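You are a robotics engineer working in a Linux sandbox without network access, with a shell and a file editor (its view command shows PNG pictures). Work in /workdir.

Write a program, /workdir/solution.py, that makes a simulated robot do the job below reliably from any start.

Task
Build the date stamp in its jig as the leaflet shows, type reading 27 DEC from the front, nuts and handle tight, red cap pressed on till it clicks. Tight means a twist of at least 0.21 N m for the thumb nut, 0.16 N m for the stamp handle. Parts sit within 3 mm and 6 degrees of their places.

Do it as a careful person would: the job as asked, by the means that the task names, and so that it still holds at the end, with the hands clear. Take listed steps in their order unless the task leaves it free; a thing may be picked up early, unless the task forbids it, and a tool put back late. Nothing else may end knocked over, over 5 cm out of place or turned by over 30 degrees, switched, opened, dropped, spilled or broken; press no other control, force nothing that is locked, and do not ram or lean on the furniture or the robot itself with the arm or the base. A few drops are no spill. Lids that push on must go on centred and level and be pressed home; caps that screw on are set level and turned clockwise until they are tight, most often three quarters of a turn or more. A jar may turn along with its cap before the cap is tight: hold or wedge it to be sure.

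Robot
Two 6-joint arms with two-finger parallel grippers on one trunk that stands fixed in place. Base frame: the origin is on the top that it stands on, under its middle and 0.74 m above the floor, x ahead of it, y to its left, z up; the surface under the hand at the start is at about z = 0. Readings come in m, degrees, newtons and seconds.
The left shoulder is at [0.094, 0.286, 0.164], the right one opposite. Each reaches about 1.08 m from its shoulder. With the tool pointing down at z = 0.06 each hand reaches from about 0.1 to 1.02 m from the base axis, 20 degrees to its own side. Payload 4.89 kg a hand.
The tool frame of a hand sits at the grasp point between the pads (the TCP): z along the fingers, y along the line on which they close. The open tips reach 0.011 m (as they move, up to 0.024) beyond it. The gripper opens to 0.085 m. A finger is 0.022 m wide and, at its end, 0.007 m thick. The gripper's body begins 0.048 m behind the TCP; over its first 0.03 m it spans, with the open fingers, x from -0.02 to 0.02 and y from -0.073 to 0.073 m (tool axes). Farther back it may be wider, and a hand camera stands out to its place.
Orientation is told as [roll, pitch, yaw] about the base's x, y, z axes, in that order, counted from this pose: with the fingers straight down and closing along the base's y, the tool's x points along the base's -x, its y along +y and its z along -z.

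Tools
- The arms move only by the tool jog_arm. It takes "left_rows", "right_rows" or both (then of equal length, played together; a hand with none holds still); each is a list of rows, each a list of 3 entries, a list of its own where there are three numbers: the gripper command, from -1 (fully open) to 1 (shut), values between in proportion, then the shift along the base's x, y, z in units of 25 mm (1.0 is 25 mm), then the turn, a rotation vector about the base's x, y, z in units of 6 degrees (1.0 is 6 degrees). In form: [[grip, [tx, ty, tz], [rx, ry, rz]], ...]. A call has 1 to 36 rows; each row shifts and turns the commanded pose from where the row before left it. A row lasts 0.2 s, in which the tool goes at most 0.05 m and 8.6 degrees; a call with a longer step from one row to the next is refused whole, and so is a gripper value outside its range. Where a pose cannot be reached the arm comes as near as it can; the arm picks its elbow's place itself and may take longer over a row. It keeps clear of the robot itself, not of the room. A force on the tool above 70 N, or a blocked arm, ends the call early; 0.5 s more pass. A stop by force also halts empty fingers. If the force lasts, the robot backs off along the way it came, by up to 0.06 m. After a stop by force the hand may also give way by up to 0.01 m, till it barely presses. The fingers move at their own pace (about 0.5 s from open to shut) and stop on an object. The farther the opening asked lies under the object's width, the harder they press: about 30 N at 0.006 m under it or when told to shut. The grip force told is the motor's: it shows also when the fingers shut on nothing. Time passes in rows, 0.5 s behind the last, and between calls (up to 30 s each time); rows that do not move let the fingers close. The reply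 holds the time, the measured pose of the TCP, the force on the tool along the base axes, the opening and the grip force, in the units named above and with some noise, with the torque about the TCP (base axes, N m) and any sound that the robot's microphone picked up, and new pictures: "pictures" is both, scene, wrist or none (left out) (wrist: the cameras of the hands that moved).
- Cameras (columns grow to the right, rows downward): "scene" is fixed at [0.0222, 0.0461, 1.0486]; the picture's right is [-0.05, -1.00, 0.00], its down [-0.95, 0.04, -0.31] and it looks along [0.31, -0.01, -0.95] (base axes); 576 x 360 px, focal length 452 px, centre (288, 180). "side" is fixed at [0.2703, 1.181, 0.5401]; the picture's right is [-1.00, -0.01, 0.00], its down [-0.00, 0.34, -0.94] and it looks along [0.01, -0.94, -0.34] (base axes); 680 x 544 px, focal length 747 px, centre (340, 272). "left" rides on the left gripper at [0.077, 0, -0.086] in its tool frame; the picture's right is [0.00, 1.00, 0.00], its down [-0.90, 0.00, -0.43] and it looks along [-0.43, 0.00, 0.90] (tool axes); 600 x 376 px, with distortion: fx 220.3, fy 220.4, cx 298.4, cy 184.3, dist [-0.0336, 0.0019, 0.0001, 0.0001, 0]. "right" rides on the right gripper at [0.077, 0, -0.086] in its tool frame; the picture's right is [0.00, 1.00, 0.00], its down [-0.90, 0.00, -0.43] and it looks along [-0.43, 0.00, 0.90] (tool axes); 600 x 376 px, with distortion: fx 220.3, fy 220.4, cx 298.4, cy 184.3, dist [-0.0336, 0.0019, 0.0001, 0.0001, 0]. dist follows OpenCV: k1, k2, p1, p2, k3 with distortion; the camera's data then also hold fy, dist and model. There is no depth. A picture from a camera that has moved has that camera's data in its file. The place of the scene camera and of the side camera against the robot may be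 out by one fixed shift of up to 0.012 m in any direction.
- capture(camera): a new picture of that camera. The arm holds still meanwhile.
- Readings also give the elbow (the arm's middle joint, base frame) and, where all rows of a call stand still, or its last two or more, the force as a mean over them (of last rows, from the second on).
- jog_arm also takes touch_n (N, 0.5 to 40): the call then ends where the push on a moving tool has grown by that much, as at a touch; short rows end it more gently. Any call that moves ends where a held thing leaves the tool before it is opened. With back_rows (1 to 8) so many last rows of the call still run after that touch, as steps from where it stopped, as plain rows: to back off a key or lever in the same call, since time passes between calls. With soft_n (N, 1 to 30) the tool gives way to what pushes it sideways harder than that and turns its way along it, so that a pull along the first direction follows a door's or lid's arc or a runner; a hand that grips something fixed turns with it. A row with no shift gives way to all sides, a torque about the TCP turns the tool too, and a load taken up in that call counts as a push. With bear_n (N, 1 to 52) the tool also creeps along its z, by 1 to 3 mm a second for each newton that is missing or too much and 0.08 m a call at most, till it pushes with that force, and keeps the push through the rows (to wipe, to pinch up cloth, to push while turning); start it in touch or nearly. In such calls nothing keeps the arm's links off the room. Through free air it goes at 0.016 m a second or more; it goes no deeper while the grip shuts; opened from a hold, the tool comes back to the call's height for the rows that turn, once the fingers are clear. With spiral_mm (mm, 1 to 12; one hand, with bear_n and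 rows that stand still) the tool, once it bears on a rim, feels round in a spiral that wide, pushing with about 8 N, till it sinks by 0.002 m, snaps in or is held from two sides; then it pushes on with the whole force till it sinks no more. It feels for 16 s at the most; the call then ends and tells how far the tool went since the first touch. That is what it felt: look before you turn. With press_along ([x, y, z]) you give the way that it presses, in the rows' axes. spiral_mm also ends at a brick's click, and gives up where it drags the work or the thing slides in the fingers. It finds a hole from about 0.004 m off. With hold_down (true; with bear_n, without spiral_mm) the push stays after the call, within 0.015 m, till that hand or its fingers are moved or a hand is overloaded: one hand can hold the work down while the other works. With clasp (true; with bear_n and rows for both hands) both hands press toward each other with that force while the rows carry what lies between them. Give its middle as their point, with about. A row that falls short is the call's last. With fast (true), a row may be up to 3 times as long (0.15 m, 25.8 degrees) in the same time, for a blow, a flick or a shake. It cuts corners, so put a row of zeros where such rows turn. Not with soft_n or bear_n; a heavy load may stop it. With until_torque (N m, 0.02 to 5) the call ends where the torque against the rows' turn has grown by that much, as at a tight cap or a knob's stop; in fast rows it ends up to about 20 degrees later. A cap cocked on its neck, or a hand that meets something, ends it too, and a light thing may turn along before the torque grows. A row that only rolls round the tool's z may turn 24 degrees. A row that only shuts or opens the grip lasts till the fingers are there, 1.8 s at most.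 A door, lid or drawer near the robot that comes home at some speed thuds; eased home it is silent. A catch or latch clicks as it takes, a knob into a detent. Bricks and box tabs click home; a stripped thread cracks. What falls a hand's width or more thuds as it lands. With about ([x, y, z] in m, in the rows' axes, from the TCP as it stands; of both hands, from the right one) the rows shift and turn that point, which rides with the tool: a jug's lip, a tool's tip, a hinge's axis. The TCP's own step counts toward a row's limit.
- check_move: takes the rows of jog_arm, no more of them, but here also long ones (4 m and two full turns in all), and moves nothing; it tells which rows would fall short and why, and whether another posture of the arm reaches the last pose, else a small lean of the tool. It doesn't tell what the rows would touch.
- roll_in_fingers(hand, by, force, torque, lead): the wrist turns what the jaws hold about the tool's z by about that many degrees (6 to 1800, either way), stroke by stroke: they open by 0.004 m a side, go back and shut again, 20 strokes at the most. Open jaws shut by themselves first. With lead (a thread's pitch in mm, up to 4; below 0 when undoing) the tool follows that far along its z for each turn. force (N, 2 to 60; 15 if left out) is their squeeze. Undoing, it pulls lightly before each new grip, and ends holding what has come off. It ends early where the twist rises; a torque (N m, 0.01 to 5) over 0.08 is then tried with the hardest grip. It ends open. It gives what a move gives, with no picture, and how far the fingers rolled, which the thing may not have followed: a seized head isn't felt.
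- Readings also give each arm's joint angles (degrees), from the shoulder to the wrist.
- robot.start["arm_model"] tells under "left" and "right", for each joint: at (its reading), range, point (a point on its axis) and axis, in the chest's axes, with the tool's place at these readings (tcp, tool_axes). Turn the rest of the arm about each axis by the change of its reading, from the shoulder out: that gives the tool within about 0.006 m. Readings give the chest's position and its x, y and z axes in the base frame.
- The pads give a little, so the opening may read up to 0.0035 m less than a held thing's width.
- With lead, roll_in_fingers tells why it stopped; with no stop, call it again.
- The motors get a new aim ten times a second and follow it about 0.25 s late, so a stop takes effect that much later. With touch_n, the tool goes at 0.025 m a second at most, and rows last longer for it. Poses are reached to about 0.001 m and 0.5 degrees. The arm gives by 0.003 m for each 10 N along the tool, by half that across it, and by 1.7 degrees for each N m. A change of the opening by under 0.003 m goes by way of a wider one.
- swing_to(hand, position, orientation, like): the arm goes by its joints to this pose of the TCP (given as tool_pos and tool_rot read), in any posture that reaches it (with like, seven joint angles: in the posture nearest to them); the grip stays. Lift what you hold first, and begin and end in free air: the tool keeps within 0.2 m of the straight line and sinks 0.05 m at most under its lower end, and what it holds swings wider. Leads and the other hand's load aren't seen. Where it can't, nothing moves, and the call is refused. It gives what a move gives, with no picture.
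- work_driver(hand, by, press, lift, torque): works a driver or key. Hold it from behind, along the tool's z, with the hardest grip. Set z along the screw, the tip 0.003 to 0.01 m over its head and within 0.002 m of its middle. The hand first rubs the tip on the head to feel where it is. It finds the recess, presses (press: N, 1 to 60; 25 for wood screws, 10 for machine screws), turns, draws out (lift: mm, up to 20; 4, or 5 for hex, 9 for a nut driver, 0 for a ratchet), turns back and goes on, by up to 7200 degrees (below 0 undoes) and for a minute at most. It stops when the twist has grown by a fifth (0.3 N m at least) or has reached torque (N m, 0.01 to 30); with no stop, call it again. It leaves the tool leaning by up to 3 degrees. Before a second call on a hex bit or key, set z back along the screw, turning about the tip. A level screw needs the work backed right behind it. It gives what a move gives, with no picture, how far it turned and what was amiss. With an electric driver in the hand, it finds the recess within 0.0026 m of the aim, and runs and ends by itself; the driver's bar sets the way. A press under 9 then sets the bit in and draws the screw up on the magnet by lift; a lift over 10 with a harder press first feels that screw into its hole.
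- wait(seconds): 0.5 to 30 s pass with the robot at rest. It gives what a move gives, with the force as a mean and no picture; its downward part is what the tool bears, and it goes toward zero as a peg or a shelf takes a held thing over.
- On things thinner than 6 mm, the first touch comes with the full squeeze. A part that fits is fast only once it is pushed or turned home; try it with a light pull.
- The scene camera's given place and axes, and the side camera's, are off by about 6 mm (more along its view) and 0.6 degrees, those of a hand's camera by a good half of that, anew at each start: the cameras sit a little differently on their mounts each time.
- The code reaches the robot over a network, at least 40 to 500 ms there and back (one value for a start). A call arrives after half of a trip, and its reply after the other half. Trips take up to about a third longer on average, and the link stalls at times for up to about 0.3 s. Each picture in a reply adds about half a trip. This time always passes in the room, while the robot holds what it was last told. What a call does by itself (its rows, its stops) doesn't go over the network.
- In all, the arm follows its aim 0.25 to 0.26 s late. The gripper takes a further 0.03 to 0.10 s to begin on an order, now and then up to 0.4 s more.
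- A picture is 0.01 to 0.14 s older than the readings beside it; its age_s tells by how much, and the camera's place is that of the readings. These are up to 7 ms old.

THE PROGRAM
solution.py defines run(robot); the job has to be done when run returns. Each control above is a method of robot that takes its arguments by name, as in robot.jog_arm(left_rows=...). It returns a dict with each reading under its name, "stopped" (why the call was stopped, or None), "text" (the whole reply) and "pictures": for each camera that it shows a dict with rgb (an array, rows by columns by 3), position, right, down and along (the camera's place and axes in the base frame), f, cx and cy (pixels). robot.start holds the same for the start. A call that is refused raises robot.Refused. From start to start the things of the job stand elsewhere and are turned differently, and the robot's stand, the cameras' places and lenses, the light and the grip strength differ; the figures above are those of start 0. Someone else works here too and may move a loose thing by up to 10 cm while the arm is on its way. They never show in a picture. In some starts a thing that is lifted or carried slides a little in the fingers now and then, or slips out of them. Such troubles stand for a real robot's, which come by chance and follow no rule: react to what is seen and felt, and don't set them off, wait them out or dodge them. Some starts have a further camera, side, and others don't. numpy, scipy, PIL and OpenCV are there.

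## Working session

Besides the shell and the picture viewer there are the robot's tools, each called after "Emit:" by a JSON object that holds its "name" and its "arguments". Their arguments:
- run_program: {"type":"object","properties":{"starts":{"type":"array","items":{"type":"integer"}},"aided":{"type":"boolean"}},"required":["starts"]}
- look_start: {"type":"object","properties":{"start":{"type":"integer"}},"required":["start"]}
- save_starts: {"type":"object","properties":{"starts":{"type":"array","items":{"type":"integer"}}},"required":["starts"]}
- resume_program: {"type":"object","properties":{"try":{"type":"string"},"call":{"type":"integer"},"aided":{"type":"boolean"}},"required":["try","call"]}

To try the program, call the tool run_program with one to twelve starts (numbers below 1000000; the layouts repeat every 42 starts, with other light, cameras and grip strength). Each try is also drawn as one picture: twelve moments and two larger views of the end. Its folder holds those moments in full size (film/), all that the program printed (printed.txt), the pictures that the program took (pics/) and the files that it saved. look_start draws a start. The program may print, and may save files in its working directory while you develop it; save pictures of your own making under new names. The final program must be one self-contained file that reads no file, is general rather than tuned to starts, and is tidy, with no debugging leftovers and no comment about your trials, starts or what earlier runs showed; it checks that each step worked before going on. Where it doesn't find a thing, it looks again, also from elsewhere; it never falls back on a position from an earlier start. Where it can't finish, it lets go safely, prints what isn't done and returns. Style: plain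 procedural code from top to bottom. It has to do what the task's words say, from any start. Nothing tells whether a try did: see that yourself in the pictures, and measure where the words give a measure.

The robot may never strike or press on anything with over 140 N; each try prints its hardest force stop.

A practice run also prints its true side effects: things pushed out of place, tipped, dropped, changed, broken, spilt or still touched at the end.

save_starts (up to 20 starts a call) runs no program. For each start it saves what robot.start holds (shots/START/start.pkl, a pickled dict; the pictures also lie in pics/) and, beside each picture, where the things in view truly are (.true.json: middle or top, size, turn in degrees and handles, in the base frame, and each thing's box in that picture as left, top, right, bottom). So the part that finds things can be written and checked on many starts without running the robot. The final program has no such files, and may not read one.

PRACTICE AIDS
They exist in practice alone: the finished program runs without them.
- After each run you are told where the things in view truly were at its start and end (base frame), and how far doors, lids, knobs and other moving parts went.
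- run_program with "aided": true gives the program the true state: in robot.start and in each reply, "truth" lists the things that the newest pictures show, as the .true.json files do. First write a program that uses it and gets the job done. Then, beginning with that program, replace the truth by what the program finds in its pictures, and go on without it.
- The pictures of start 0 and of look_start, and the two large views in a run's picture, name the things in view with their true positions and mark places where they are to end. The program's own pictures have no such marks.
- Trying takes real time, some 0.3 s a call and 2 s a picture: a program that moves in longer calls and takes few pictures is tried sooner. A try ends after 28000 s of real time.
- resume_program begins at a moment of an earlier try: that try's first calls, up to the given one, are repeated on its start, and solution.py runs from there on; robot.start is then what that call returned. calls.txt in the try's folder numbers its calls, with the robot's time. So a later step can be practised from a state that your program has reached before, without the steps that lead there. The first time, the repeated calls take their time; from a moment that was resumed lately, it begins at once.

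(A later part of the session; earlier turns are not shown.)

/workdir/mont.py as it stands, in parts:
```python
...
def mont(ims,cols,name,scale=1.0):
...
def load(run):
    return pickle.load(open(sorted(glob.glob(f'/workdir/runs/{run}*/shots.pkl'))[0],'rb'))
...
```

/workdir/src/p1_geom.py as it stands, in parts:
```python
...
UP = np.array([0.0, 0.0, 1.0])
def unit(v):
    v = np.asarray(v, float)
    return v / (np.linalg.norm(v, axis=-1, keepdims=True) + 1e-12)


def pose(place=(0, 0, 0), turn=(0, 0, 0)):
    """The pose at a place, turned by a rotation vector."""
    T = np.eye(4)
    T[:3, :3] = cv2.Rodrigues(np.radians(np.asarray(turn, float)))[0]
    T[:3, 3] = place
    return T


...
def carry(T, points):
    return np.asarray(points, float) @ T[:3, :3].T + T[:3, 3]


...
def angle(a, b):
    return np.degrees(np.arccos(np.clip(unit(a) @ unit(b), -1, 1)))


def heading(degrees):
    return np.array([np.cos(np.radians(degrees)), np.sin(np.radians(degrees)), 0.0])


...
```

View /workdir/start0/pics/000_scene.png

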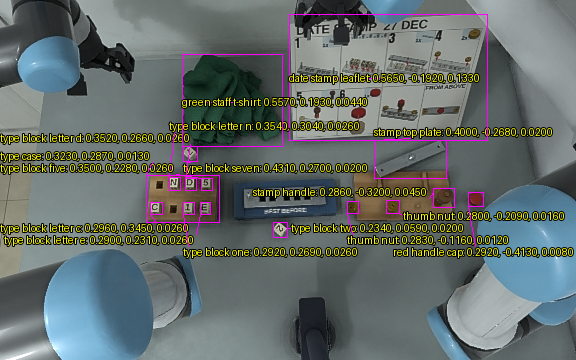

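```bash
cd /workdir; cat g1.py; cat g2.py; python3 -c "
import pickle,numpy as np
o,last,am=pickle.load(open('runs/012_start34/probe.pkl','rb'))
import pprint; pprint.pprint(am,width=200); print(last['text']); 
for h,r,t in o[:12]: print(h,t[:400])
"; ls v | head -100; cat shots/0/pics/*scene.true.json | head -c 2500
```

```text
from off import *
S=load('007'); pics=[s['pic'] for s in S[:12]]
def b0(p): return [(fixed([box(240,84,0,28),box(p['fl'],p['fw'],28,p['ft'],rims=(False,True))],n=3,key='j0'),pose([p['x'],p['y'],0],[0,0,p['a']]))]
p=solve(b0,dict(CAM,x=310,y=45,a=-90,ft=34,fl=190,fw=44),CK+['x','y','a','ft'],pics,rads=(12,8,5,3,2,1.5,1.5))
p=solve(b0,p,CK+['x','y','a','ft','fl','fw'],pics,rads=(2,1.5))
solve(b0,p,CK+['x','y','a','ft','fs','k1'],pics,rads=(1.5,))
import pickle; pickle.dump(p,open('v/cam0.pkl','wb'))
# rectified top of the frame
out=[]
for i in (2,6,11):
    pic=pics[i]; C=camT(pic)@pose([p['c0'],p['c1'],p['c2']],[p['c3'],p['c4'],p['c5']])
    X,Y=np.meshgrid(np.arange(-100,100,0.125),np.arange(25,-25,-0.125)); P=carry(pose([310,45,0],[0,0,-90]),np.stack([X.ravel(),Y.ravel(),X.ravel()*0+p['ft']],1))
    uv=prj(pic,C,P).reshape(*X.shape,2).astype(np.float32); im=cv2.remap(pic['rgb'],uv[...,0],uv[...,1],cv2.INTER_CUBIC)
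    for x in range(-100,100,10): cv2.line(im,((x+100)*8,0),((x+100)*8,30),(255,255,0)); cv2.putText(im,str(x),((x+100)*8+2,40),0,0.45,(255,255,0))
    for y in range(-20,21,5): cv2.line(im,(770,(25-y)*8),(785,(25-y)*8),(255,0,0))
    out.append(im)
mont(out[:2],1,'a.png')
from off import *
import pickle
S=load('007'); S5=load('005'); c=pickle.load(open('v/cam0.pkl','rb')); c={k:c[k] for k in CAM}
pics=lambda t:[s['pic'] for s in S if s['tag']==t]
P6=lambda p: pose([p['x'],p['y'],p['z']],[p['rx'],p['ry'],0])@pose(turn=[0,0,p['a']])
Z6=dict(z=0,rx=0,ry=0,a=0); out=[]
def posts(p): return [(fixed([drum(p['r'],36,p['r'],p['h'],x=x,rims=(False,False)) for x in(p['xa'],p['xb'])]+[drum(p['r'],p['h'],p['r2'],p['h2'],x=x,rims=(False,True)) for x in(p['xa'],p['xb'])],n=1.5,key='p'),pose([309.75+p['y'],44.97,0],[0,0,-90.06]))]
p=solve(posts,dict(c,r=3,h=74,r2=2,h2=76,xa=-82,xb=82,y=0),['r','h2','xa','xb','y'],pics('jig'),rads=(3,2,1.5))
def blk(p): return [(fixed([box(p['sw'],p['sd'],0,p['sh'],rims=(True,False)),box(p['w'],p['d'],p['sh'],p['h'])],n=1,key='b'),P6(p))]
p=solve(blk,dict(c,**{**Z6,'a':138},x=234,y=59,sw=14,sd=18,sh=22,w=20,d=24,h=40),['x','y','a','sw','sd','sh','w','d','h'],pics('two'),rads=(4,3,2,1.5,1.5))
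out+=[overlay(pics('two')[i],p,blk(p),[234,59,25],40,40) for i in (1,3)]
def nut(p): return [(fixed([drum(p['cr'],0,p['cr'],p['ch'],rims=(True,False)),piece(ring(p['r'],p['ch'],12),ring(p['r'],p['h'],12),True)],[opening(ring(p['hr'],p['h']))],n=1,key='n'),P6(p))]
p=solve(nut,dict(c,**{**Z6,'a':-92,'z':8},x=305,y=-266,cr=7,ch=5,r=14.2,h=15,hr=3),['x','y','a','ch','r','h','hr'],pics('nut')[:3]+pics('handle')[:4],rads=(4,3,2,1.5,1.5))
out+=[overlay(pics('nut')[i],p,nut(p),[305,-266,16],40,40) for i in (2,)]
L=pics('nut')[:3]+[s['pic'] for s in S5[11:15]]+pics('jig')[2:3]+pics('jig')[10:11]
p=solve(nut,dict(p,x=283,y=-122,z=7,rx=-53,ry=0,a=0,ch=5,h=15),['x','y','z','rx','ry','a'],L,rads=(8,6,4,3,2,1.5,1.5))
p=solve(nut,p,['x','y','z','rx','ry','a','cr','ch','h','r'],L,rads=(2,1.5,1.5))
out+=[overlay(L[i],p,nut(p),[283,-116,12],40,40) for i in (0,)]
def cap(p): return [(fixed([drum(p['r'],0,p['r'],p['h1'],rims=(True,False)),drum(p['r'],p['h1'],p['r2'],p['h'],rims=(False,True))],n=1,key='c'),P6(p))]
L=pics('cap')+pics('handle')+[s['pic'] for s in S5[16:23]]
p=solve(cap,dict(c,**Z6,x=292,y=-413,r=16,h1=13,r2=14,h=15),['x','y','r','h1','r2'],L,rads=(4,3,2,1.5,1.5))
out+=[overlay(L[i],p,cap(p),[292,-413,8],40,40) for i in (1,)]
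def plate(p): return [(fixed([box(p['l'],p['w'],0,p['t']),drum(p['sr'],p['t'],p['sr'],p['sh'],rims=(False,True))],[opening(ring(p['hr'],p['t'],x=x*p['hx'])) for x in(-1,1)],n=2,key='pl'),pose([p['x'],p['y'],p['z']],[0,0,p['a']])@pose(turn=[p['rx'],p['ry'],0]))]
L=pics('plate')+[s['pic'] for s in S5[3:5]+S5[21:23]]
p=solve(plate,dict(c,x=400,y=-268,z=9.5,rx=0,ry=-6,a=112,l=190,w=28,t=6,sr=3,sh=21,hr=3.5,hx=82),['x','y','z','rx','ry','a'],L,rads=(8,6,4,3,2))
p=solve(plate,p,['x','y','z','rx','ry','a','l','w','t','sr','sh','hr','hx'],L,rads=(4,3,2,1.5,1.5))
mont(out,5,'a.png')
o2=[overlay(L[i],p,plate(p),[400,-268,15],200,70,4) for i in (5,)]
# handle: rectified onto a vertical plane through its axis
hs=[]
for pic in [S5[13]['pic'],S5[14]['pic'],S5[19]['pic'],S5[18]['pic']]:
    C=camT(pic)@pose([c['c0'],c['c1'],c['c2']],[c['c3'],c['c4'],c['c5']]); o=np.array([286,-320,8.]); s=unit(np.cross(o-C[:3,3],UP))
    X,Y=np.meshgrid(np.arange(-25,25,0.125),np.arange(85,-8,-0.125)); P=o+X.reshape(-1,1)*s+Y.reshape(-1,1)*UP
    uv=prj(pic,C,P).reshape(*X.shape,2).astype(np.float32); im=np.clip(cv2.remap(pic['rgb'],uv[...,0],uv[...,1],cv2.INTER_CUBIC)*1.4,0,255).astype(np.uint8)
    for y in range(0,81,5): cv2.line(im,(195,(85-y)*8),(205,(85-y)*8),(255,255,0)); cv2.putText(im,str(y),(210,(85-y)*8),0,0.4,(255,255,0))
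    hs.append(im)
mont([np.vstack([np.hstack(out),o2[0],np.hstack(hs)])],1,'a.png')
{'left': {'at': [23.98, 15.5, 0.0, 76.72, 92.22, 89.99, 24.0],
          'axis': [[0.0, 0.0, -1.0], [0.4064, 0.9137, 0.0], [0.0, 0.0, 0.0], [0.4064, 0.9137, 0.0], [-0.4064, -0.9137, 0.0], [0.9137, -0.4064, 0.0], [0.0001, 0.0001, 1.0]],
          'point': [[0.06, 0.42, 0.0], [0.0039, 0.2939, 0.0], [0.0039, 0.2939, 0.0], [0.1609, 0.3674, 0.4096], [0.5188, 0.2083, 0.3944], [0.4672, 0.0922, 0.3944], [0.5586, 0.0516, 0.2944]],
          'range': [[-170.0, 170.0], [-95.0, 112.0], [0.0, 0.0], [2.0, 164.0], [-66.0, 273.0], [-170.0, 170.0], [-175.0, 175.0]],
          'slides': [False, False, False, False, False, False, False],
          'tcp': [0.5586, 0.0515, 0.1524],
          'tool_axes': [[-1.0, -0.0004, 0.0001], [-0.0004, 1.0, -0.0001], [-0.0001, -0.0001, -1.0]]},
 'right': {'at': [-63.72, -31.0, 0.0, 109.23, 78.24, 90.02, -63.74],
           'axis': [[0.0, 0.0, 1.0], [0.8966, 0.4428, 0.0], [0.0, 0.0, 0.0], [0.8966, 0.4428, 0.0], [-0.8966, -0.4428, 0.0], [-0.4428, 0.8966, -0.0003], [-0.0002, -0.0004, -1.0]],
           'point': [[0.06, -0.42, 0.0], [0.1837, -0.3589, 0.0], [0.1837, -0.3589, 0.0], [-0.0307, -0.2206, 0.3643], [0.1393, -0.5647, 0.4443], [0.2531, -0.5085, 0.4443], [0.2974, -0.5982, 0.3443]],
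           'range': [[-170.0, 170.0], [-95.0, 112.0], [0.0, 0.0], [2.0, 164.0], [-66.0, 273.0], [-170.0, 170.0], [-175.0, 175.0]],
           'slides': [False, False, False, False, False, False, False],
           'tcp': [0.2973, -0.5982, 0.2023],
           'tool_axes': [[-1.0, -0.0004, 0.0002], [-0.0004, 1.0, -0.0004], [-0.0002, -0.0004, -1.0]]}}
t: 50.4
left_tool_pos: [0.3603, 0.3003, 0.1494]
left_tool_rot: [-0.1, 0.1, 0.0]
left_contact_force: [-0.3, 0.4, -0.2]
left_ft_torque: [0.0, 0.01, 0.0]
left_gripper_width: 0.0431
left_grasp_force: 0.1
left_joint angles: [-2.8, -22.3, 0.0, 137.3, 114.9, 89.9, -2.8]
left_elbow: [-0.1026, 0.4048, 0.5559]
right_tool_pos: [0.359, -0.2982, 0.1493]
right_tool_rot: [-0.3, -0.1, 0.0]
right_contact_force: [-0.3, 0.4, -0.6]
right_ft_torque: [-0.03, -0.03, 0.0]
right_gripper_width: 0.0428
right_grasp_force: 0.1
right_joint angles: [-2.2, -22.3, 0.0, 137.4, 115.2, 90.3, -2.2]
right_elbow: [-0.1001, -0.4096, 0.5594]
right joints allow a turn about the tool's z of: [170.0, -170.0]
chest position: [-0.0002, -0.0001, 0.1642]
chest axes: [[1.0, 0.0, 0.0], [0.0, 1.0, 0.0], [0.0, 0.0, 1.0]]
head pan, tilt: [-17.1, 64.7]
left left hand would fall short: row 28, 29, 30, 31, 32, 33, 34, 35, 36 (row 28: the arm would meet the robot's body; short by 0.007 m and 0.0 degrees; no clear posture reaches the last pose from here; it does with the tool turned by [-3.0, 15.0, 0.0] degrees about the base axes)
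right every row is in reach
left left hand would fall short: row 35, 36 (row 35: the arm would meet the robot's body; short by 0.005 m and 0.0 degrees; no clear posture reaches the last pose from here; it does with the tool turned by [-1.0, 15.0, 1.0] degrees about the base axes)
right right hand would fall short: row 34, 35, 36 (row 34: the arm would meet the robot's body; short by 0.007 m and 0.0 degrees; no clear posture reaches the last pose from here; it does with the tool turned by [-13.0, -1.0, 7.0] degrees about the base axes)
left every row is in reach
right right hand would fall short: row 35, 36 (row 35: the arm would meet the robot's body; short by 0.006 m and 0.0 degrees; no clear posture reaches the last pose from here)
left every row is in reach
right right hand would fall short: row 29, 30, 31, 32, 33, 34, 35, 36 (row 29: joint 6 at its end (1 is at the shoulder); short by 0.005 m and 0.0 degrees; another posture of the arm reaches the last pose)
left left hand would fall short: row 9, 10, 11, 12, 13, 14, 15, 16, 17, 18, 19, 20, 21, 22, 23, 24, 25, 26, 27, 28, 29, 30, 31, 32, 33, 34, 35, 36 (row 9: the arm would meet the robot's body; short by 0.005 m and 0.0 degrees; another posture of the arm reaches the last pose)
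right every row is in reach
left left hand would fall short: row 27, 28, 29, 30, 31, 32, 33, 34, 35, 36 (row 27: the arm would meet the robot's body; short by 0.01 m and 0.0 degrees; no clear posture reaches the last pose from here; it does with the tool turned by [-14.0, 5.0, 0.0] degrees about the base axes)
right right hand would fall short: row 18, 19, 20, 21, 22, 23, 24, 25, 26, 27, 28, 29, 30, 31, 32, 33, 34, 35, 36 (row 18: the arm would meet the robot's body; short by 0.006 m and 0.0 degrees; another posture of the arm reaches the last pose)
a.png
b.png
c.png
cam0.pkl
m0.png
m1.png
m2.png
m3.png
s0.png
{"time_s": 0.0, "things": [{"name": "type block letter c", "centre": [0.296, 0.345, 0.026], "size": [0.02, 0.024, 0.04], "yaw": -93.0, "tilt": 0, "foot_top_z": [0.006, 0.046], "box": [150, 202, 162, 214]}, {"name": "type block seven", "centre": [0.431, 0.27, 0.02], "size": [0.02, 0.024, 0.04], "yaw": 138.0, "tilt": 0, "foot_top_z": [0.0, 0.04], "box": [183, 146, 197, 161]}, {"name": "type block letter e", "centre": [0.29, 0.231, 0.026], "size": [0.02, 0.024, 0.04], "yaw": -93.0, "tilt": 0, "foot_top_z": [0.006, 0.046], "box": [200, 202, 210, 214]}, {"name": "type block two", "centre": [0.234, 0.059, 0.02], "size": [0.02, 0.024, 0.04], "yaw": 138.0, "tilt": 0, "foot_top_z": [0.0, 0.04], "box": [273, 222, 287, 237]}, {"name": "type block letter d", "centre": [0.352, 0.266, 0.026], "size": [0.02, 0.024, 0.04], "yaw": -93.0, "tilt": 0, "foot_top_z": [0.006, 0.046], "box": [185, 178, 196, 190]}, {"name": "stamp top plate", "centre": [0.4, -0.268, 0.02], "size": [0.19, 0.028, 0.021], "yaw": 112.0, "tilt": 6, "foot_top_z": [0.0, 0.04], "box": [374, 140, 446, 178]}, {"name": "thumb nut", "centre": [0.283, -0.116, 0.012], "size": [0.028, 0.028, 0.015], "yaw": -118.0, "tilt":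 53, "foot_top_z": [-0.007, 0.031], "box": [347, 201, 358, 213]}, {"name": "thumb nut", "centre": [0.28, -0.209, 0.016], "size": [0.028, 0.028, 0.015], "yaw": -92.0, "tilt": 0, "foot_top_z": [0.008, 0.023], "box": [386, 200, 399, 213]}, {"name": "stamp handle", "centre": [0.286, -0.32, 0.045], "size": [0.034, 0.034, 0.073], "yaw": -42.0, "tilt": 0, "foot_top_z": [0.008, 0.081], "box": [433, 188, 454, 207]}, {"name": "red handle cap", "centre": [0.292, -0.413, 0.008], "size": [0.032, 0.032, 0.015], "yaw": -31.0, "tilt": 0, "foot_top_z": [0.0, 0.015], "box": [468, 192, 483, 206]}, {"name": "date stamp leaflet", "centre": [0.565, -0.192, 0.133], "size": [0.42, 0.193, 0.265], "yaw": -89.0, "tilt": 0, "foot_top_z": [0.0, 0.265], "box": [289, 14, 487, 140]}, {"name": "type block letter n", "centre": [0.354, 0.304, 0.026], "size": [0.02, 0.024, 0.04], "yaw": -93.0, "tilt": 0, "foot_top_z": [0.006, 0.046], "box": [169, 177, 180, 190]}, {"name": "green staff t-shirt", "centre": [0.557, 0.193, 0.044], "corners": [[0.466, 0.264, 0.003], [0.492, 0.045, 0.007], [0.641, 0.092, 0.002], [0.62, 0.268, 0.061]], "top_z": 0.144, "box": [182, 54, 282, 146]}, {"name": "type block five", "centre": [0.35, 0.228, 0.026], "size": [0.02, 0.024, 0.04], "yaw": -93.0, "tilt": 0, "foot_top_z": [0.006, 0.046], "box": [201, 178
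```

```bash
cd /workdir; python3 -c "
from mont import *
S=load('012_start35')
print([(s['tag'],s['cam']) for s in S])
mont([s['pic']['rgb'][::-1,::-1] if 0 else s['pic']['rgb'] for s in S if s['tag']=='survey'],3,'a.png')
print(S[2]['pic'].keys())
print({k:v for k,v in S[2]['pic'].items() if k!='rgb'})
"
```

```text
[('start', 'scene'), ('start', 'side'), ('survey', 'left'), ('survey', 'left'), ('survey', 'left'), ('survey', 'left'), ('survey', 'right'), ('survey', 'right'), ('survey', 'right'), ('survey', 'right'), ('gripper', 'right'), ('gripper', 'right'), ('gripper', 'right'), ('gripper', 'right')]
dict_keys(['position', 'right', 'down', 'along', 'f', 'cx', 'cy', 'fy', 'dist', 'model', 'age_s', 'rgb'])
{'position': array([0.3039, 0.3307, 0.4061]), 'right': array([ 4.0e-04,  1.0e+00, -2.4e-03]), 'down': array([9.026e-01, 6.000e-04, 4.305e-01]), 'along': array([ 0.4305, -0.0024, -0.9026]), 'f': 220.3, 'cx': 298.4, 'cy': 184.3, 'fy': 220.4, 'dist': array([-0.0336,  0.0019,  0.0001,  0.0001,  0.    ]), 'model': 'radial', 'age_s': 0.031}
```

View /workdir/v/a.png

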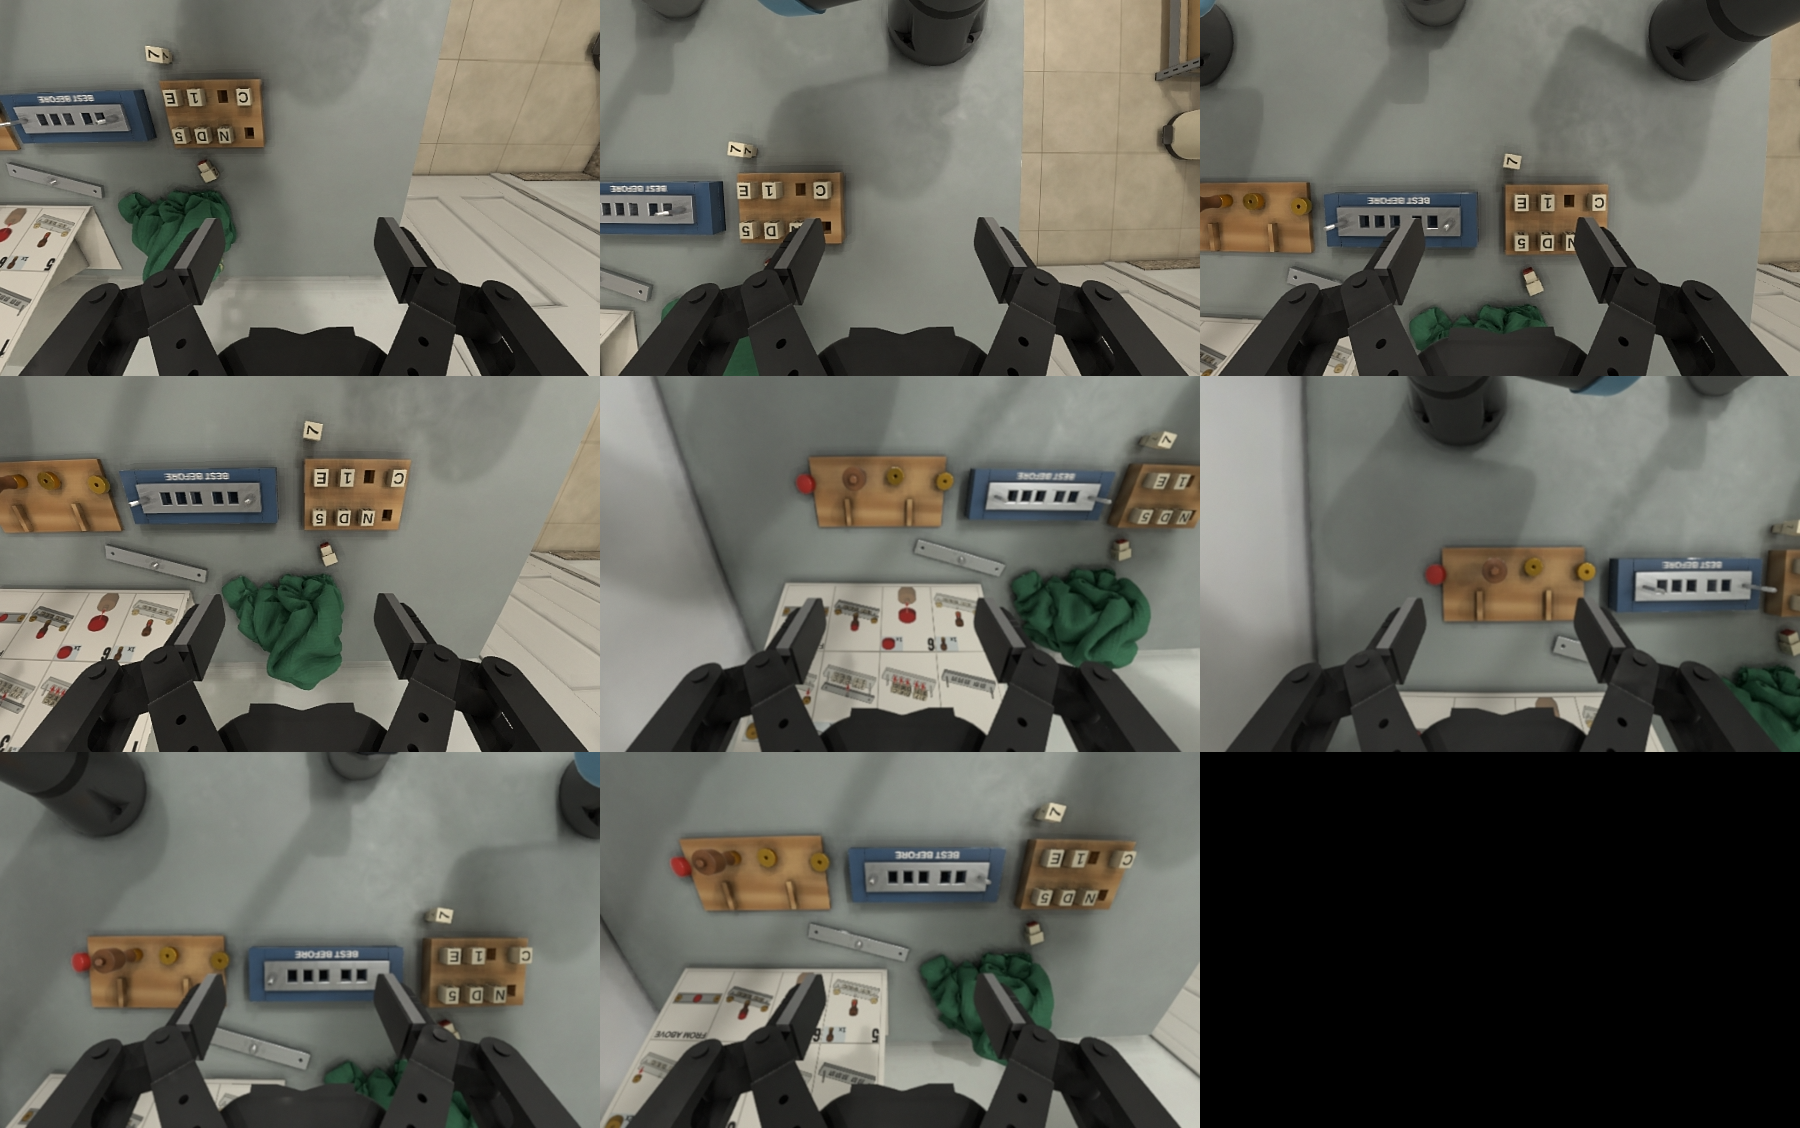

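```bash
cd /workdir; df -h . | tail -1; cat > k1.py <<'EOF'
exec(open('/workdir/src/p1_geom.py').read())
import pickle,glob
R0=np.diag([-1.,1,-1])
def rd(last,h):
    T=np.eye(4); T[:3,:3]=Rotation.from_euler('xyz',last[h+'_tool_rot'],degrees=True).as_matrix()@R0; T[:3,3]=np.array(last[h+'_tool_pos'])*1000; return T
def arm(h,T):
    s=1 if h=='left' else -1; B=np.array([60,s*420,164.]); W=T[:3,3]-142*T[:3,2]; d=W-B; r=np.hypot(*d[:2])
    th=np.degrees(np.arctan2(d[1],d[0])+s*np.arcsin(min(1,127/r))); u=heading(th); v=heading(th-90*s)
    a5=unit(np.cross(T[:3,2],heading(th+90))); P5=W-100*a5; P4=P5-127*v; e=P4-B; L=np.linalg.norm(e)
    bend=np.degrees(np.arccos(np.clip((L*L-425**2-392**2)/(2*425*392),-1,1)))
    el=np.arctan2(e[2],e@u)+np.arccos(np.clip((L*L+425**2-392**2)/(2*425*L),-1,1)); E=B+425*(np.cos(el)*u+np.sin(el)*UP)
    roll=np.degrees(np.arctan2(np.cross(a5,-T[:3,0])@-T[:3,2],a5@-T[:3,0]))
    return dict(B=B,W=W,P5=P5,P4=P4,E=E,v=v,u=u,th=th,roll=roll,bend=bend,lift=90-np.degrees(el),r=r,a5=a5)
def load():
    D=[]
    for f in sorted(glob.glob('runs/012*/probe.pkl')):
        o,last,am=pickle.load(open(f,'rb'))
        for h,rows,t in o:
            T=pose([360,300 if h=='left' else -300,150]); T[:3,:3]=R0; P=[]
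            for g,a,b in rows:
                T=T.copy(); T[:3,3]+=np.array(a)*25; T[:3,:3]=pose(turn=np.array(b)*6)[:3,:3]@T[:3,:3]; P.append(T)
            m=re.search(r'\(row (\d+): ([^;]*);',t)
            D.append((h,P,int(m.group(1))-1 if m else None,m.group(2) if m else None))
    return D,last
if __name__=='__main__':
    D,last=load()
    for h in('left','right'):
        a=arm(h,rd(last,h)); print({k:np.round(v,1) for k,v in a.items()},last[h+'_joint angles'],last[h+'_elbow'])
    import collections; print(collections.Counter(d[3] for d in D))
    def seg(p,a,b):
        t=np.clip((p-a)@(b-a)/((b-a)@(b-a)),0,1); return np.linalg.norm(p-a-t[:,None]*(b-a),axis=1)
    ln=lambda a,b:np.linspace(a,b,12)
    k=0
    for h,P,i,why in D:
        if why and 'body' in why:
            T=P[i]; a=arm(h,T); S=a['B']+138*a['v']; E2=a['E']+138*a['v']
            mv=dict(tip=ln(T[:3,3],T[:3,3]-50*T[:3,2]),tool=ln(T[:3,3]-60*T[:3,2],a['W']),cam=carry(T,[[77,0,-86]]),w2=ln(a['W'],a['P5']),w1=ln(a['P5'],a['P4']))
            bd=dict(base=(a['B']*[1,1,0],a['B']),sh=(a['B'],S),up=(S,E2),fore=(a['E'],a['P4']),mast=(np.zeros(3),np.array([0,0,1000.])))
            ds=sorted((round(seg(p,*b).min()),m+'-'+n) for m,p in mv.items() for n,b in bd.items() if (m,n) not in(('w1','fore'),('w2','fore')))
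            k+=1
            if k<45: print(h,i,'bend %.0f lift %.0f roll %.0f lean %.0f'%(a['bend'],a['lift'],a['roll'],angle(T[:3,2],-UP)),ds[:4])
EOF
python3 k1.py; cat runs/011*/printed.txt | tail -30 | cut -c1-220
```

```text
/dev/vda        252G  1.8G   80G   3% /
{'B': array([ 60., 420., 164.]), 'W': array([359.5, 299.1, 292.1]), 'P5': array([259.5, 297. , 291.9]), 'P4': array([256.9, 424. , 291.9]), 'E': array([ -4.4, 418.7, 584.1]), 'v': array([ 0., -1.,  0.]), 'u': array([1., 0., 0.]), 'th': np.float64(1.2), 'roll': np.float64(-1.2), 'bend': np.float64(146.9), 'lift': np.float64(-8.7), 'r': np.float64(323.0), 'a5': array([1., 0., 0.])} [-2.5, -22.4, 0.0, 137.3, 115.0, 90.1, -2.5] [-0.0986, 0.4045, 0.5573]
{'B': array([  60., -420.,  164.]), 'W': array([ 360.2, -300.1,  290.2]), 'P5': array([ 260.2, -297.7,  290.2]), 'P4': array([ 257.2, -424.7,  290.2]), 'E': array([  -1.6, -418.5,  584.5]), 'v': array([0., 1., 0.]), 'u': array([ 1., -0.,  0.]), 'th': np.float64(-1.4), 'roll': np.float64(1.4), 'bend': np.float64(147.0), 'lift': np.float64(-8.3), 'r': np.float64(323.3), 'a5': array([ 1., -0.,  0.])} [-2.7, -22.2, 0.0, 137.5, 115.3, 90.1, -2.7] [-0.1013, -0.4067, 0.5565]
Counter({None: 140, "the arm would meet the robot's body": 86, 'joint 6 at its end (1 is at the shoulder)': 12, 'the arm would meet the other arm': 2})
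right 4 bend 160 lift 8 roll -54 lean 38 [(136, 'w1-up'), (136, 'w2-up'), (147, 'w1-base'), (147, 'w1-sh')]
left 19 bend 159 lift -23 roll -120 lean 30 [(141, 'w1-up'), (141, 'w2-up'), (152, 'w1-base'), (152, 'w1-sh')]
right 28 bend 170 lift -8 roll 89 lean 0 [(67, 'w1-up'), (67, 'w2-up'), (77, 'w1-base'), (77, 'w1-sh')]
left 32 bend 171 lift 5 roll 59 lean 15 [(61, 'w1-up'), (61, 'w2-up'), (71, 'w1-base'), (71, 'w1-sh')]
right 31 bend 166 lift -43 roll 126 lean 0 [(93, 'w1-up'), (93, 'w2-up'), (102, 'w1-base'), (102, 'w1-sh')]
right 23 bend 169 lift -14 roll -110 lean 0 [(74, 'w1-up'), (74, 'w2-up'), (84, 'w1-base'), (84, 'w1-sh')]
left 24 bend 161 lift -41 roll -72 lean 15 [(100, 'cam-fore'), (126, 'w1-up'), (126, 'w2-up'), (132, 'tip-sh')]
left 21 bend 165 lift -26 roll 15 lean 0 [(100, 'cam-sh'), (100, 'cam-up'), (100, 'w1-up'), (100, 'w2-up')]
right 31 bend 166 lift -40 roll 46 lean 15 [(89, 'cam-fore'), (95, 'cam-sh'), (98, 'w1-up'), (98, 'w2-up')]
left 26 bend 168 lift -36 roll -24 lean 30 [(68, 'cam-sh'), (85, 'w1-up'), (85, 'w2-up'), (91, 'cam-fore')]
right 26 bend 171 lift -36 roll -73 lean 15 [(64, 'w1-up'), (64, 'w2-up'), (74, 'w1-base'), (74, 'w1-sh')]
left 3 bend 162 lift 12 roll 47 lean 42 [(125, 'w1-up'), (125, 'w2-up'), (135, 'w1-base'), (135, 'w1-sh')]
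right 28 bend 167 lift -28 roll 71 lean 0 [(90, 'w1-up'), (90, 'w2-up'), (99, 'w1-base'), (99, 'w1-sh')]
right 23 bend 167 lift -20 roll -38 lean 15 [(90, 'w1-up'), (90, 'w2-up'), (98, 'cam-sh'), (98, 'cam-up')]
left 19 bend 164 lift -37 roll -16 lean 0 [(97, 'cam-sh'), (102, 'cam-up'), (110, 'w1-up'), (110, 'w2-up')]
left 27 bend 171 lift -2 roll -48 lean 0 [(64, 'w1-up'), (64, 'w2-up'), (74, 'w1-base'), (74, 'w1-sh')]
left 15 bend 153 lift -9 roll -131 lean 60 [(144, 'tip-sh'), (144, 'tip-up'), (162, 'tool-fore'), (169, 'tool-sh')]
right 22 bend 167 lift -28 roll -80 lean 0 [(92, 'w1-up'), (92, 'w2-up'), (101, 'w1-base'), (101, 'w1-sh')]
left 33 bend 169 lift -45 roll -56 lean 15 [(77, 'w1-up'), (77, 'w2-up'), (85, 'cam-fore'), (87, 'w1-base')]
right 27 bend 161 lift -12 roll -5 lean 45 [(93, 'cam-sh'), (93, 'cam-up'), (124, 'tip-sh'), (124, 'tip-up')]
right 29 bend 178 lift 26 roll 164 lean 30 [(17, 'w1-up'), (17, 'w2-up'), (36, 'w1-base'), (36, 'w1-sh')]
left 25 bend 147 lift 18 roll -13 lean 45 [(84, 'cam-fore'), (113, 'tool-mast'), (113, 'w2-mast'), (135, 'tip-fore')]
left 13 bend 158 lift -20 roll -136 lean 45 [(149, 'w1-up'), (149, 'w2-up'), (161, 'w1-base'), (161, 'w1-sh')]
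right 24 bend 165 lift -32 roll 7 lean 0 [(96, 'cam-sh'), (98, 'cam-up'), (105, 'w1-up'), (105, 'w2-up')]
right 18 bend 158 lift -26 roll 75 lean 30 [(133, 'cam-fore'), (149, 'cam-sh'), (149, 'w1-up'), (149, 'w2-up')]
left 30 bend 169 lift -10 roll 37 lean 15 [(78, 'w1-up'), (78, 'w2-up'), (87, 'w1-base'), (87, 'w1-sh')]
right 32 bend 158 lift 5 roll -54 lean 60 [(126, 'tip-base'), (128, 'cam-sh'), (128, 'cam-up'), (147, 'tool-fore')]
left 31 bend 170 lift 31 roll 70 lean 30 [(66, 'w1-up'), (66, 'w2-up'), (75, 'w1-base'), (75, 'w1-sh')]
right 32 bend 168 lift -19 roll 125 lean 15 [(81, 'w1-up'), (81, 'w2-up'), (90, 'w1-base'), (90, 'w1-sh')]
left 26 bend 165 lift -60 roll -149 lean 15 [(94, 'tip-sh'), (99, 'tool-sh'), (100, 'tip-up'), (102, 'w1-up')]
right 28 bend 165 lift -33 roll -87 lean 15 [(100, 'w1-up'), (100, 'w2-up'), (110, 'w1-base'), (110, 'w1-sh')]
left 20 bend 158 lift -16 roll -56 lean 45 [(119, 'cam-sh'), (120, 'cam-fore'), (126, 'tip-sh'), (126, 'tip-up')]
right 31 bend 163 lift -6 roll 103 lean 60 [(103, 'tip-base'), (116, 'w1-up'), (116, 'w2-up'), (123, 'cam-fore')]
left 19 bend 166 lift -45 roll -58 lean 0 [(97, 'w1-up'), (97, 'w2-up'), (102, 'cam-fore'), (105, 'cam-sh')]
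left 27 bend 171 lift -18 roll -124 lean 0 [(64, 'w1-up'), (64, 'w2-up'), (74, 'w1-base'), (74, 'w1-sh')]
left 34 bend 164 lift -40 roll 35 lean 15 [(89, 'cam-sh'), (89, 'cam-up'), (110, 'w1-up'), (110, 'w2-up')]
right 33 bend 158 lift -29 roll -121 lean 30 [(125, 'tip-sh'), (126, 'tip-up'), (147, 'tool-sh'), (147, 'tool-up')]
right 34 bend 174 lift -8 roll -75 lean 30 [(43, 'w1-up'), (43, 'w2-up'), (54, 'w1-base'), (54, 'w1-sh')]
left 8 bend 157 lift -13 roll -15 lean 60 [(140, 'cam-sh'), (140, 'cam-up'), (153, 'w1-up'), (153, 'w2-up')]
left 26 bend 168 lift -24 roll 70 lean 0 [(82, 'w1-up'), (82, 'w2-up'), (91, 'w1-base'), (91, 'w1-sh')]
right 17 bend 155 lift -7 roll 91 lean 60 [(147, 'tip-sh'), (147, 'tip-up'), (152, 'cam-sh'), (159, 'cam-up')]
right 24 bend 167 lift -3 roll -15 lean 0 [(86, 'w1-up'), (86, 'w2-up'), (95, 'w1-base'), (95, 'w1-sh')]
right 21 bend 169 lift -21 roll -106 lean 0 [(77, 'w1-up'), (77, 'w2-up'), (87, 'w1-base'), (87, 'w1-sh')]
left 20 bend 165 lift -29 roll 87 lean 15 [(100, 'w1-up'), (100, 'w2-up'), (109, 'w1-base'), (109, 'w1-sh')]
press 553.3 [0.3599, 0.0443, 0.152] [0.4, -0.1, 0.1] 0.0321 23.1 [-1.4, -0.8, 7.5] [0.1, 0.04, 0.01] None
    -0.1 ['right_mean force: [-0.56, -0.91, 7.34]', "right joints allow a turn about the tool's z of: [130.0, -210.0]", 'heard: snap'] ['stopped', 'text', 't', 'heard', 'truth', 'pictures']
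press 554.5 [0.3599, 0.0443, 0.152] [0.4, -0.1, 0.1] 0.0321 22.9 [-0.5, -1.2, 7.4] [0.1, 0.01, -0.02] None
    -0.1 ['right_mean force: [-0.79, -0.83, 7.36]', "right joints allow a turn about the tool's z of: [130.0, -210.0]"] ['stopped', 'text', 't', 'truth', 'pictures']
press 555.8 [0.3599, 0.0442, 0.152] [0.5, -0.1, 0.1] 0.0321 23.1 [-1.2, 0.9, 8.9] [0.13, 0.04, -0.06] None
    -0.1 ['right_mean force: [-1.14, 0.75, 9.09]', "right joints allow a turn about the tool's z of: [130.0, -210.0]"] ['stopped', 'text', 't', 'truth', 'pictures']
press 557.0 [0.36, 0.0443, 0.1519] [0.2, -0.1, 0.0] 0.0321 22.9 [-2.3, -2.2, 14.4] [0.0, 0.1, -0.01] None
    -0.2 ['right_mean force: [-2.37, -1.86, 14.83]', "right joints allow a turn about the tool's z of: [130.0, -210.0]"] ['stopped', 'text', 't', 'truth', 'pictures']
press 558.2 [0.36, 0.0442, 0.1519] [0.3, -0.2, 0.1] 0.0321 22.8 [-3.1, 0.6, 15.6] [-0.01, 0.04, -0.02] None
    -0.2 ['right_mean force: [-2.57, 0.41, 16.48]', "right joints allow a turn about the tool's z of: [130.0, -210.0]"] ['stopped', 'text', 't', 'truth', 'pictures']
press 559.5 [0.3603, 0.044, 0.1513] [0.4, -0.2, 0.1] 0.0321 22.6 [-2.8, -1.2, 17.8] [0.01, 0.08, 0.0] None
    -0.8 ['right_mean force: [-2.77, -0.12, 17.37]', "right joints allow a turn about the tool's z of: [130.0, -210.0]"] ['stopped', 'text', 't', 'truth', 'pictures']
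press 560.7 [0.3602, 0.0442, 0.1512] [0.1, -0.3, 0.0] 0.0321 22.8 [-0.5, -3.3, 19.6] [-0.12, 0.02, 0.0] None
    -0.9 ['right_mean force: [-1.05, -3.22, 18.96]', "right joints allow a turn about the tool's z of: [130.0, -210.0]"] ['stopped', 'text', 't', 'truth', 'pictures']
press 561.9 [0.3602, 0.0443, 0.1511] [0.1, -0.4, 0.0] 0.0321 23.0 [0.0, -3.9, 20.8] [-0.1, 0.02, -0.01] None
    -1.0 ['right_mean force: [-0.92, -3.98, 21.23]', "right joints allow a turn about the tool's z of: [130.0, -210.0]"] ['stopped', 'text', 't', 'truth', 'pictures']
press 563.1 [0.3602, 0.0443, 0.1511] [0.1, -0.4, 0.0] 0.0321 22.3 [-0.5, -4.5, 24.6] [-0.18, 0.02, 0.0] None
    -1.0 ['right_mean force: [-1.3, -3.94, 24.01]', "right joints allow a turn about the tool's z of: [130.0, -210.0]"] ['stopped', 'text', 't', 'truth', 'pictures']
press 564.4 [0.3602, 0.0444, 0.151] [0.1, -0.4, 0.0] 0.0321 23.1 [-1.4, -4.1, 26.1] [-0.18, 0.06, 0.0] None
    -1.1 ['right_mean force: [-1.78, -4.27, 25.92]', "right joints allow a turn about the tool's z of: [130.0, -210.0]"] ['stopped', 'text', 't', 'truth', 'pictures']
press 565.6 [0.3602, 0.0444, 0.1509] [0.1, -0.4, 0.0] 0.0321 23.2 [-2.2, -4.3, 27.7] [-0.18, 0.05, -0.02] None
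    -1.2 ['right_mean force: [-2.19, -4.99, 28.2]', "right joints allow a turn about the tool's z of: [130.0, -210.0]"] ['stopped', 'text', 't', 'truth', 'pictures']
SHORT [np.float64(0.360344506478843), np.float64(0.0445), 0.2] [0.3592 0.0436 0.1869] .0501
right_grasp_force: 0.0
right_joint angles: [43.0, 10.1, 0.0, 102.9, 112.9, 89.6, 42.9]
right_elbow: [0.1086, -0.3638, 0.5847]
right joints allow a turn about the tool's z of: [130.0, -210.0]
chest position: [-0.0001, -0.0, 0.1641]
chest axes: [[1.0, 0.0, 0.0], [0.0, 1.0, 0.0], [0.0, 0.0, 1.0]]
real 268.6882734298706
```

```bash
cd /workdir; sed -i 's/W=T\[:3,3\]-142\*/W=T[:3,3]-242*/' k1.py; python3 k1.py | cut -c1-330 | head -50; grep -h -i "roll" runs/0{09,10,11}*/printed.txt | cut -c1-260 | head -20
```

```text
{'B': array([ 60., 420., 164.]), 'W': array([359.3, 298.9, 392.1]), 'P5': array([259.3, 296.9, 391.9]), 'P4': array([256.8, 423.9, 391.9]), 'E': array([-98. , 416.9, 558.5]), 'v': array([ 0., -1.,  0.]), 'u': array([1., 0., 0.]), 'th': np.float64(1.1), 'roll': np.float64(-1.1), 'bend': np.float64(137.0), 'lift': np.float64(-21.8
{'B': array([  60., -420.,  164.]), 'W': array([ 360.2, -299.9,  390.2]), 'P5': array([ 260.2, -297.6,  390.2]), 'P4': array([ 257.3, -424.5,  390.2]), 'E': array([ -96.3, -416.4,  559.2]), 'v': array([0., 1., 0.]), 'u': array([ 1., -0.,  0.]), 'th': np.float64(-1.3), 'roll': np.float64(1.3), 'bend': np.float64(137.1), 'lift': n
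Counter({None: 140, "the arm would meet the robot's body": 86, 'joint 6 at its end (1 is at the shoulder)': 12, 'the arm would meet the other arm': 2})
right 4 bend 159 lift -28 roll -59 lean 38 [(140, 'w1-up'), (140, 'w2-up'), (152, 'w1-base'), (152, 'w1-sh')]
left 19 bend 147 lift -33 roll -128 lean 30 [(140, 'tip-sh'), (140, 'tip-up'), (148, 'tool-sh'), (148, 'tool-up')]
right 28 bend 158 lift -45 roll 89 lean 0 [(147, 'w1-up'), (147, 'w2-up'), (158, 'cam-sh'), (159, 'w1-base')]
left 32 bend 159 lift -33 roll 58 lean 15 [(124, 'cam-sh'), (124, 'cam-up'), (144, 'w1-up'), (144, 'w2-up')]
right 31 bend 152 lift -56 roll 126 lean 0 [(137, 'tip-sh'), (137, 'tip-up'), (137, 'tool-sh'), (138, 'tool-up')]
right 23 bend 157 lift -46 roll -110 lean 0 [(156, 'w1-up'), (156, 'w2-up'), (162, 'tool-fore'), (162, 'tool-sh')]
left 24 bend 146 lift -43 roll -68 lean 15 [(140, 'tip-sh'), (142, 'cam-sh'), (145, 'tip-up'), (147, 'cam-base')]
left 21 bend 152 lift -46 roll 15 lean 0 [(100, 'cam-sh'), (100, 'cam-up'), (162, 'tool-fore'), (169, 'tool-sh')]
right 31 bend 150 lift -45 roll 39 lean 15 [(101, 'cam-sh'), (114, 'cam-base'), (133, 'cam-up'), (140, 'tip-sh')]
left 26 bend 151 lift -35 roll -13 lean 30 [(81, 'cam-sh'), (102, 'cam-base'), (111, 'cam-up'), (117, 'tip-base')]
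right 26 bend 155 lift -48 roll -83 lean 15 [(137, 'cam-sh'), (137, 'cam-up'), (144, 'tip-sh'), (144, 'tool-sh')]
left 3 bend 163 lift -31 roll 49 lean 42 [(114, 'w1-up'), (114, 'w2-up'), (124, 'w1-base'), (124, 'w1-sh')]
right 28 bend 154 lift -49 roll 71 lean 0 [(135, 'cam-sh'), (145, 'cam-base'), (158, 'cam-up'), (158, 'tip-sh')]
right 23 bend 153 lift -37 roll -40 lean 15 [(102, 'cam-sh'), (102, 'cam-up'), (153, 'tip-sh'), (153, 'tool-sh')]
left 19 bend 150 lift -51 roll -16 lean 0 [(97, 'cam-sh'), (102, 'cam-up'), (144, 'cam-base'), (158, 'tip-sh')]
left 27 bend 159 lift -44 roll -48 lean 0 [(111, 'cam-sh'), (130, 'cam-base'), (131, 'cam-up'), (142, 'w1-up')]
left 15 bend 141 lift -9 roll -137 lean 60 [(126, 'tip-sh'), (126, 'tip-up'), (146, 'tool-sh'), (146, 'tool-up')]
right 22 bend 153 lift -49 roll -80 lean 0 [(159, 'tool-sh'), (160, 'tip-sh'), (160, 'tip-up'), (160, 'tool-up')]
left 33 bend 153 lift -51 roll -45 lean 15 [(99, 'cam-sh'), (105, 'cam-base'), (140, 'tip-sh'), (141, 'tool-sh')]
right 27 bend 147 lift -15 roll -4 lean 45 [(90, 'cam-sh'), (90, 'cam-up'), (122, 'tip-sh'), (122, 'tip-up')]
right 29 bend 159 lift -36 roll 143 lean 30 [(139, 'tip-base'), (139, 'w1-up'), (139, 'w2-up'), (150, 'tool-fore')]
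left 25 bend 138 lift 5 roll 2 lean 45 [(43, 'tool-mast'), (43, 'w2-mast'), (121, 'cam-fore'), (122, 'w1-mast')]
left 13 bend 147 lift -30 roll -152 lean 45 [(147, 'tip-sh'), (147, 'tip-up'), (150, 'tool-sh'), (150, 'tool-up')]
right 24 bend 151 lift -49 roll 7 lean 0 [(96, 'cam-sh'), (98, 'cam-up'), (151, 'cam-base'), (162, 'tool-fore')]
right 18 bend 145 lift -33 roll 83 lean 30 [(134, 'tip-sh'), (134, 'tip-up'), (137, 'cam-sh'), (145, 'cam-up')]
left 30 bend 155 lift -35 roll 38 lean 15 [(100, 'cam-sh'), (100, 'cam-up'), (154, 'tool-sh'), (154, 'tool-up')]
right 32 bend 141 lift 4 roll -60 lean 60 [(126, 'tip-base'), (151, 'cam-sh'), (151, 'cam-up'), (153, 'tool-fore')]
left 31 bend 159 lift -18 roll 87 lean 30 [(141, 'w1-up'), (141, 'w2-up'), (150, 'tool-fore'), (152, 'w1-base')]
right 32 bend 154 lift -39 roll 125 lean 15 [(142, 'tool-sh'), (142, 'tool-up'), (143, 'tip-sh'), (143, 'tip-up')]
left 26 bend 150 lift -53 roll -141 lean 15 [(108, 'tip-sh'), (114, 'tool-sh'), (119, 'tip-up'), (122, 'tool-up')]
right 28 bend 150 lift -41 roll -92 lean 15 [(147, 'tip-sh'), (149, 'tool-sh'), (152, 'tip-up'), (154, 'tool-up')]
left 20 bend 145 lift -19 roll -60 lean 45 [(111, 'cam-sh'), (116, 'tip-sh'), (116, 'tip-up'), (121, 'cam-up')]
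right 31 bend 145 lift -4 roll 92 lean 60 [(103, 'tip-base'), (133, 'tip-sh'), (143, 'cam-fore'), (149, 'tool-fore')]
left 19 bend 151 lift -57 roll -58 lean 0 [(105, 'cam-sh'), (122, 'cam-base'), (130, 'cam-up'), (136, 'tip-sh')]
left 27 bend 157 lift -50 roll -124 lean 0 [(148, 'tool-sh'), (149, 'tool-up'), (151, 'w1-up'), (151, 'w2-up')]
left 34 bend 149 lift -43 roll 39 lean 15 [(98, 'cam-sh'), (98, 'cam-up'), (135, 'tip-sh'), (140, 'tip-up')]
right 33 bend 143 lift -30 roll -119 lean 30 [(122, 'tip-sh'), (122, 'tip-up'), (144, 'tool-sh'), (144, 'tool-up')]
right 34 bend 156 lift -33 roll -93 lean 30 [(132, 'tip-base'), (152, 'tip-sh'), (152, 'tool-fore'), (152, 'tool-sh')]
left 8 bend 148 lift -25 roll -38 lean 60 [(99, 'cam-up'), (100, 'cam-sh'), (162, 'tool-fore'), (163, 'tool-sh')]
left 26 bend 155 lift -49 roll 70 lean 0 [(144, 'cam-sh'), (144, 'cam-up'), (157, 'tool-sh'), (157, 'tool-up')]
right 17 bend 144 lift -9 roll 98 lean 60 [(129, 'tip-sh'), (129, 'tip-up'), (134, 'cam-sh'), (136, 'cam-up')]
right 24 bend 157 lift -38 roll -15 lean 0 [(110, 'cam-sh'), (110, 'cam-up'), (156, 'w1-up'), (156, 'w2-up')]
right 21 bend 156 lift -48 roll -106 lean 0 [(157, 'tool-sh'), (158, 'tool-up'), (160, 'tip-sh'), (160, 'tip-up')]
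left 20 bend 151 lift -39 roll 90 lean 15 [(148, 'tip-sh'), (150, 'tool-sh'), (151, 'tip-up'), (153, 'tool-up')]
roll {'by': 180, 'lead': 1.0} 195.2 [0.3604, -0.0376, 0.0978] [-0.4, 0.2, -89.7] 0.0414 0.1 [0.0, 1.1, 0.3] [0.0, 0.0, -0.01] None
     ['fingers rolled: 180.0', 'strokes: 2'] 125.3 real 16
roll {'by': 720, 'lead': 1.0} 243.3 [0.3594, -0.0383, 0.0975] [0.0, 0.4, -89.6] 0.0405 0.0 [-0.1, -0.4, -0.7] [0.02, 0.02, -0.02] None
     ['fingers rolled: 720.0', 'strokes: 5'] 125.2 real 65
roll {'by': 1800, 'lead': 1.0} 312.1 [0.3604, -0.0364, 0.0946] [1.0, 0.0, -119.8] 0.0391 0.0 [0.2, -0.4, 0.7] [0.03, 0.01, 0.0] None
     ['fingers rolled: 1110.0', 'strokes: 7'] 156.2 real 92
fingers rolled: 1110.0
roll {'by': 180, 'lead': 1.0, 'torque': 0.28} 326.4 [0.3591, -0.0374, 0.0949] [0.7, 1.0, -120.1] 0.0405 0.0 [0.0, 0.2, -1.0] [-0.01, 0.0, 0.01] None
     ['left_mean force: [0.06, -0.04, -0.11]', 'right_mean force: [-0.14, 0.11, 0.08]', 'fingers rolled: 180.0', 'strokes: 2'] 156.2 real 23
roll {'by': 360, 'lead': 1.0, 'torque': 0.28} 434.9 [0.3596, 0.127, 0.0866] [0.0, -0.3, -26.9] 0.0418 0.1 [0.1, -0.2, 0.1] [0.01, 0.01, 0.0] the twist at the wrist rose to the torque asked for
     ['left_mean force: [0.04, 0.06, 0.25]', 'right_mean force: [-0.03, 0.0, -0.11]', 'fingers rolled: 141.0', 'strokes: 3', 'stopped: the twist at the wrist rose to the torque asked for'] 75.9 real 32
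roll {'by': 360, 'lead': 1.0, 'torque': 0.22} 523.0 [0.3602, 0.0444, 0.129] [0.0, 0.2, 82.1] 0.0504 0.1 [-0.7, 0.3, -0.1] [0.01, 0.0, 0.0] the twist at the wrist rose to the torque asked for
     ['left_mean force: [0.16, -0.03, -0.2]', 'right_mean force: [-0.11, 0.22, 0.21]', 'fingers rolled: 2.0', 'strokes: 2', 'stopped: the twist at the wrist rose to the torque asked for'] -38.9 real 35
```

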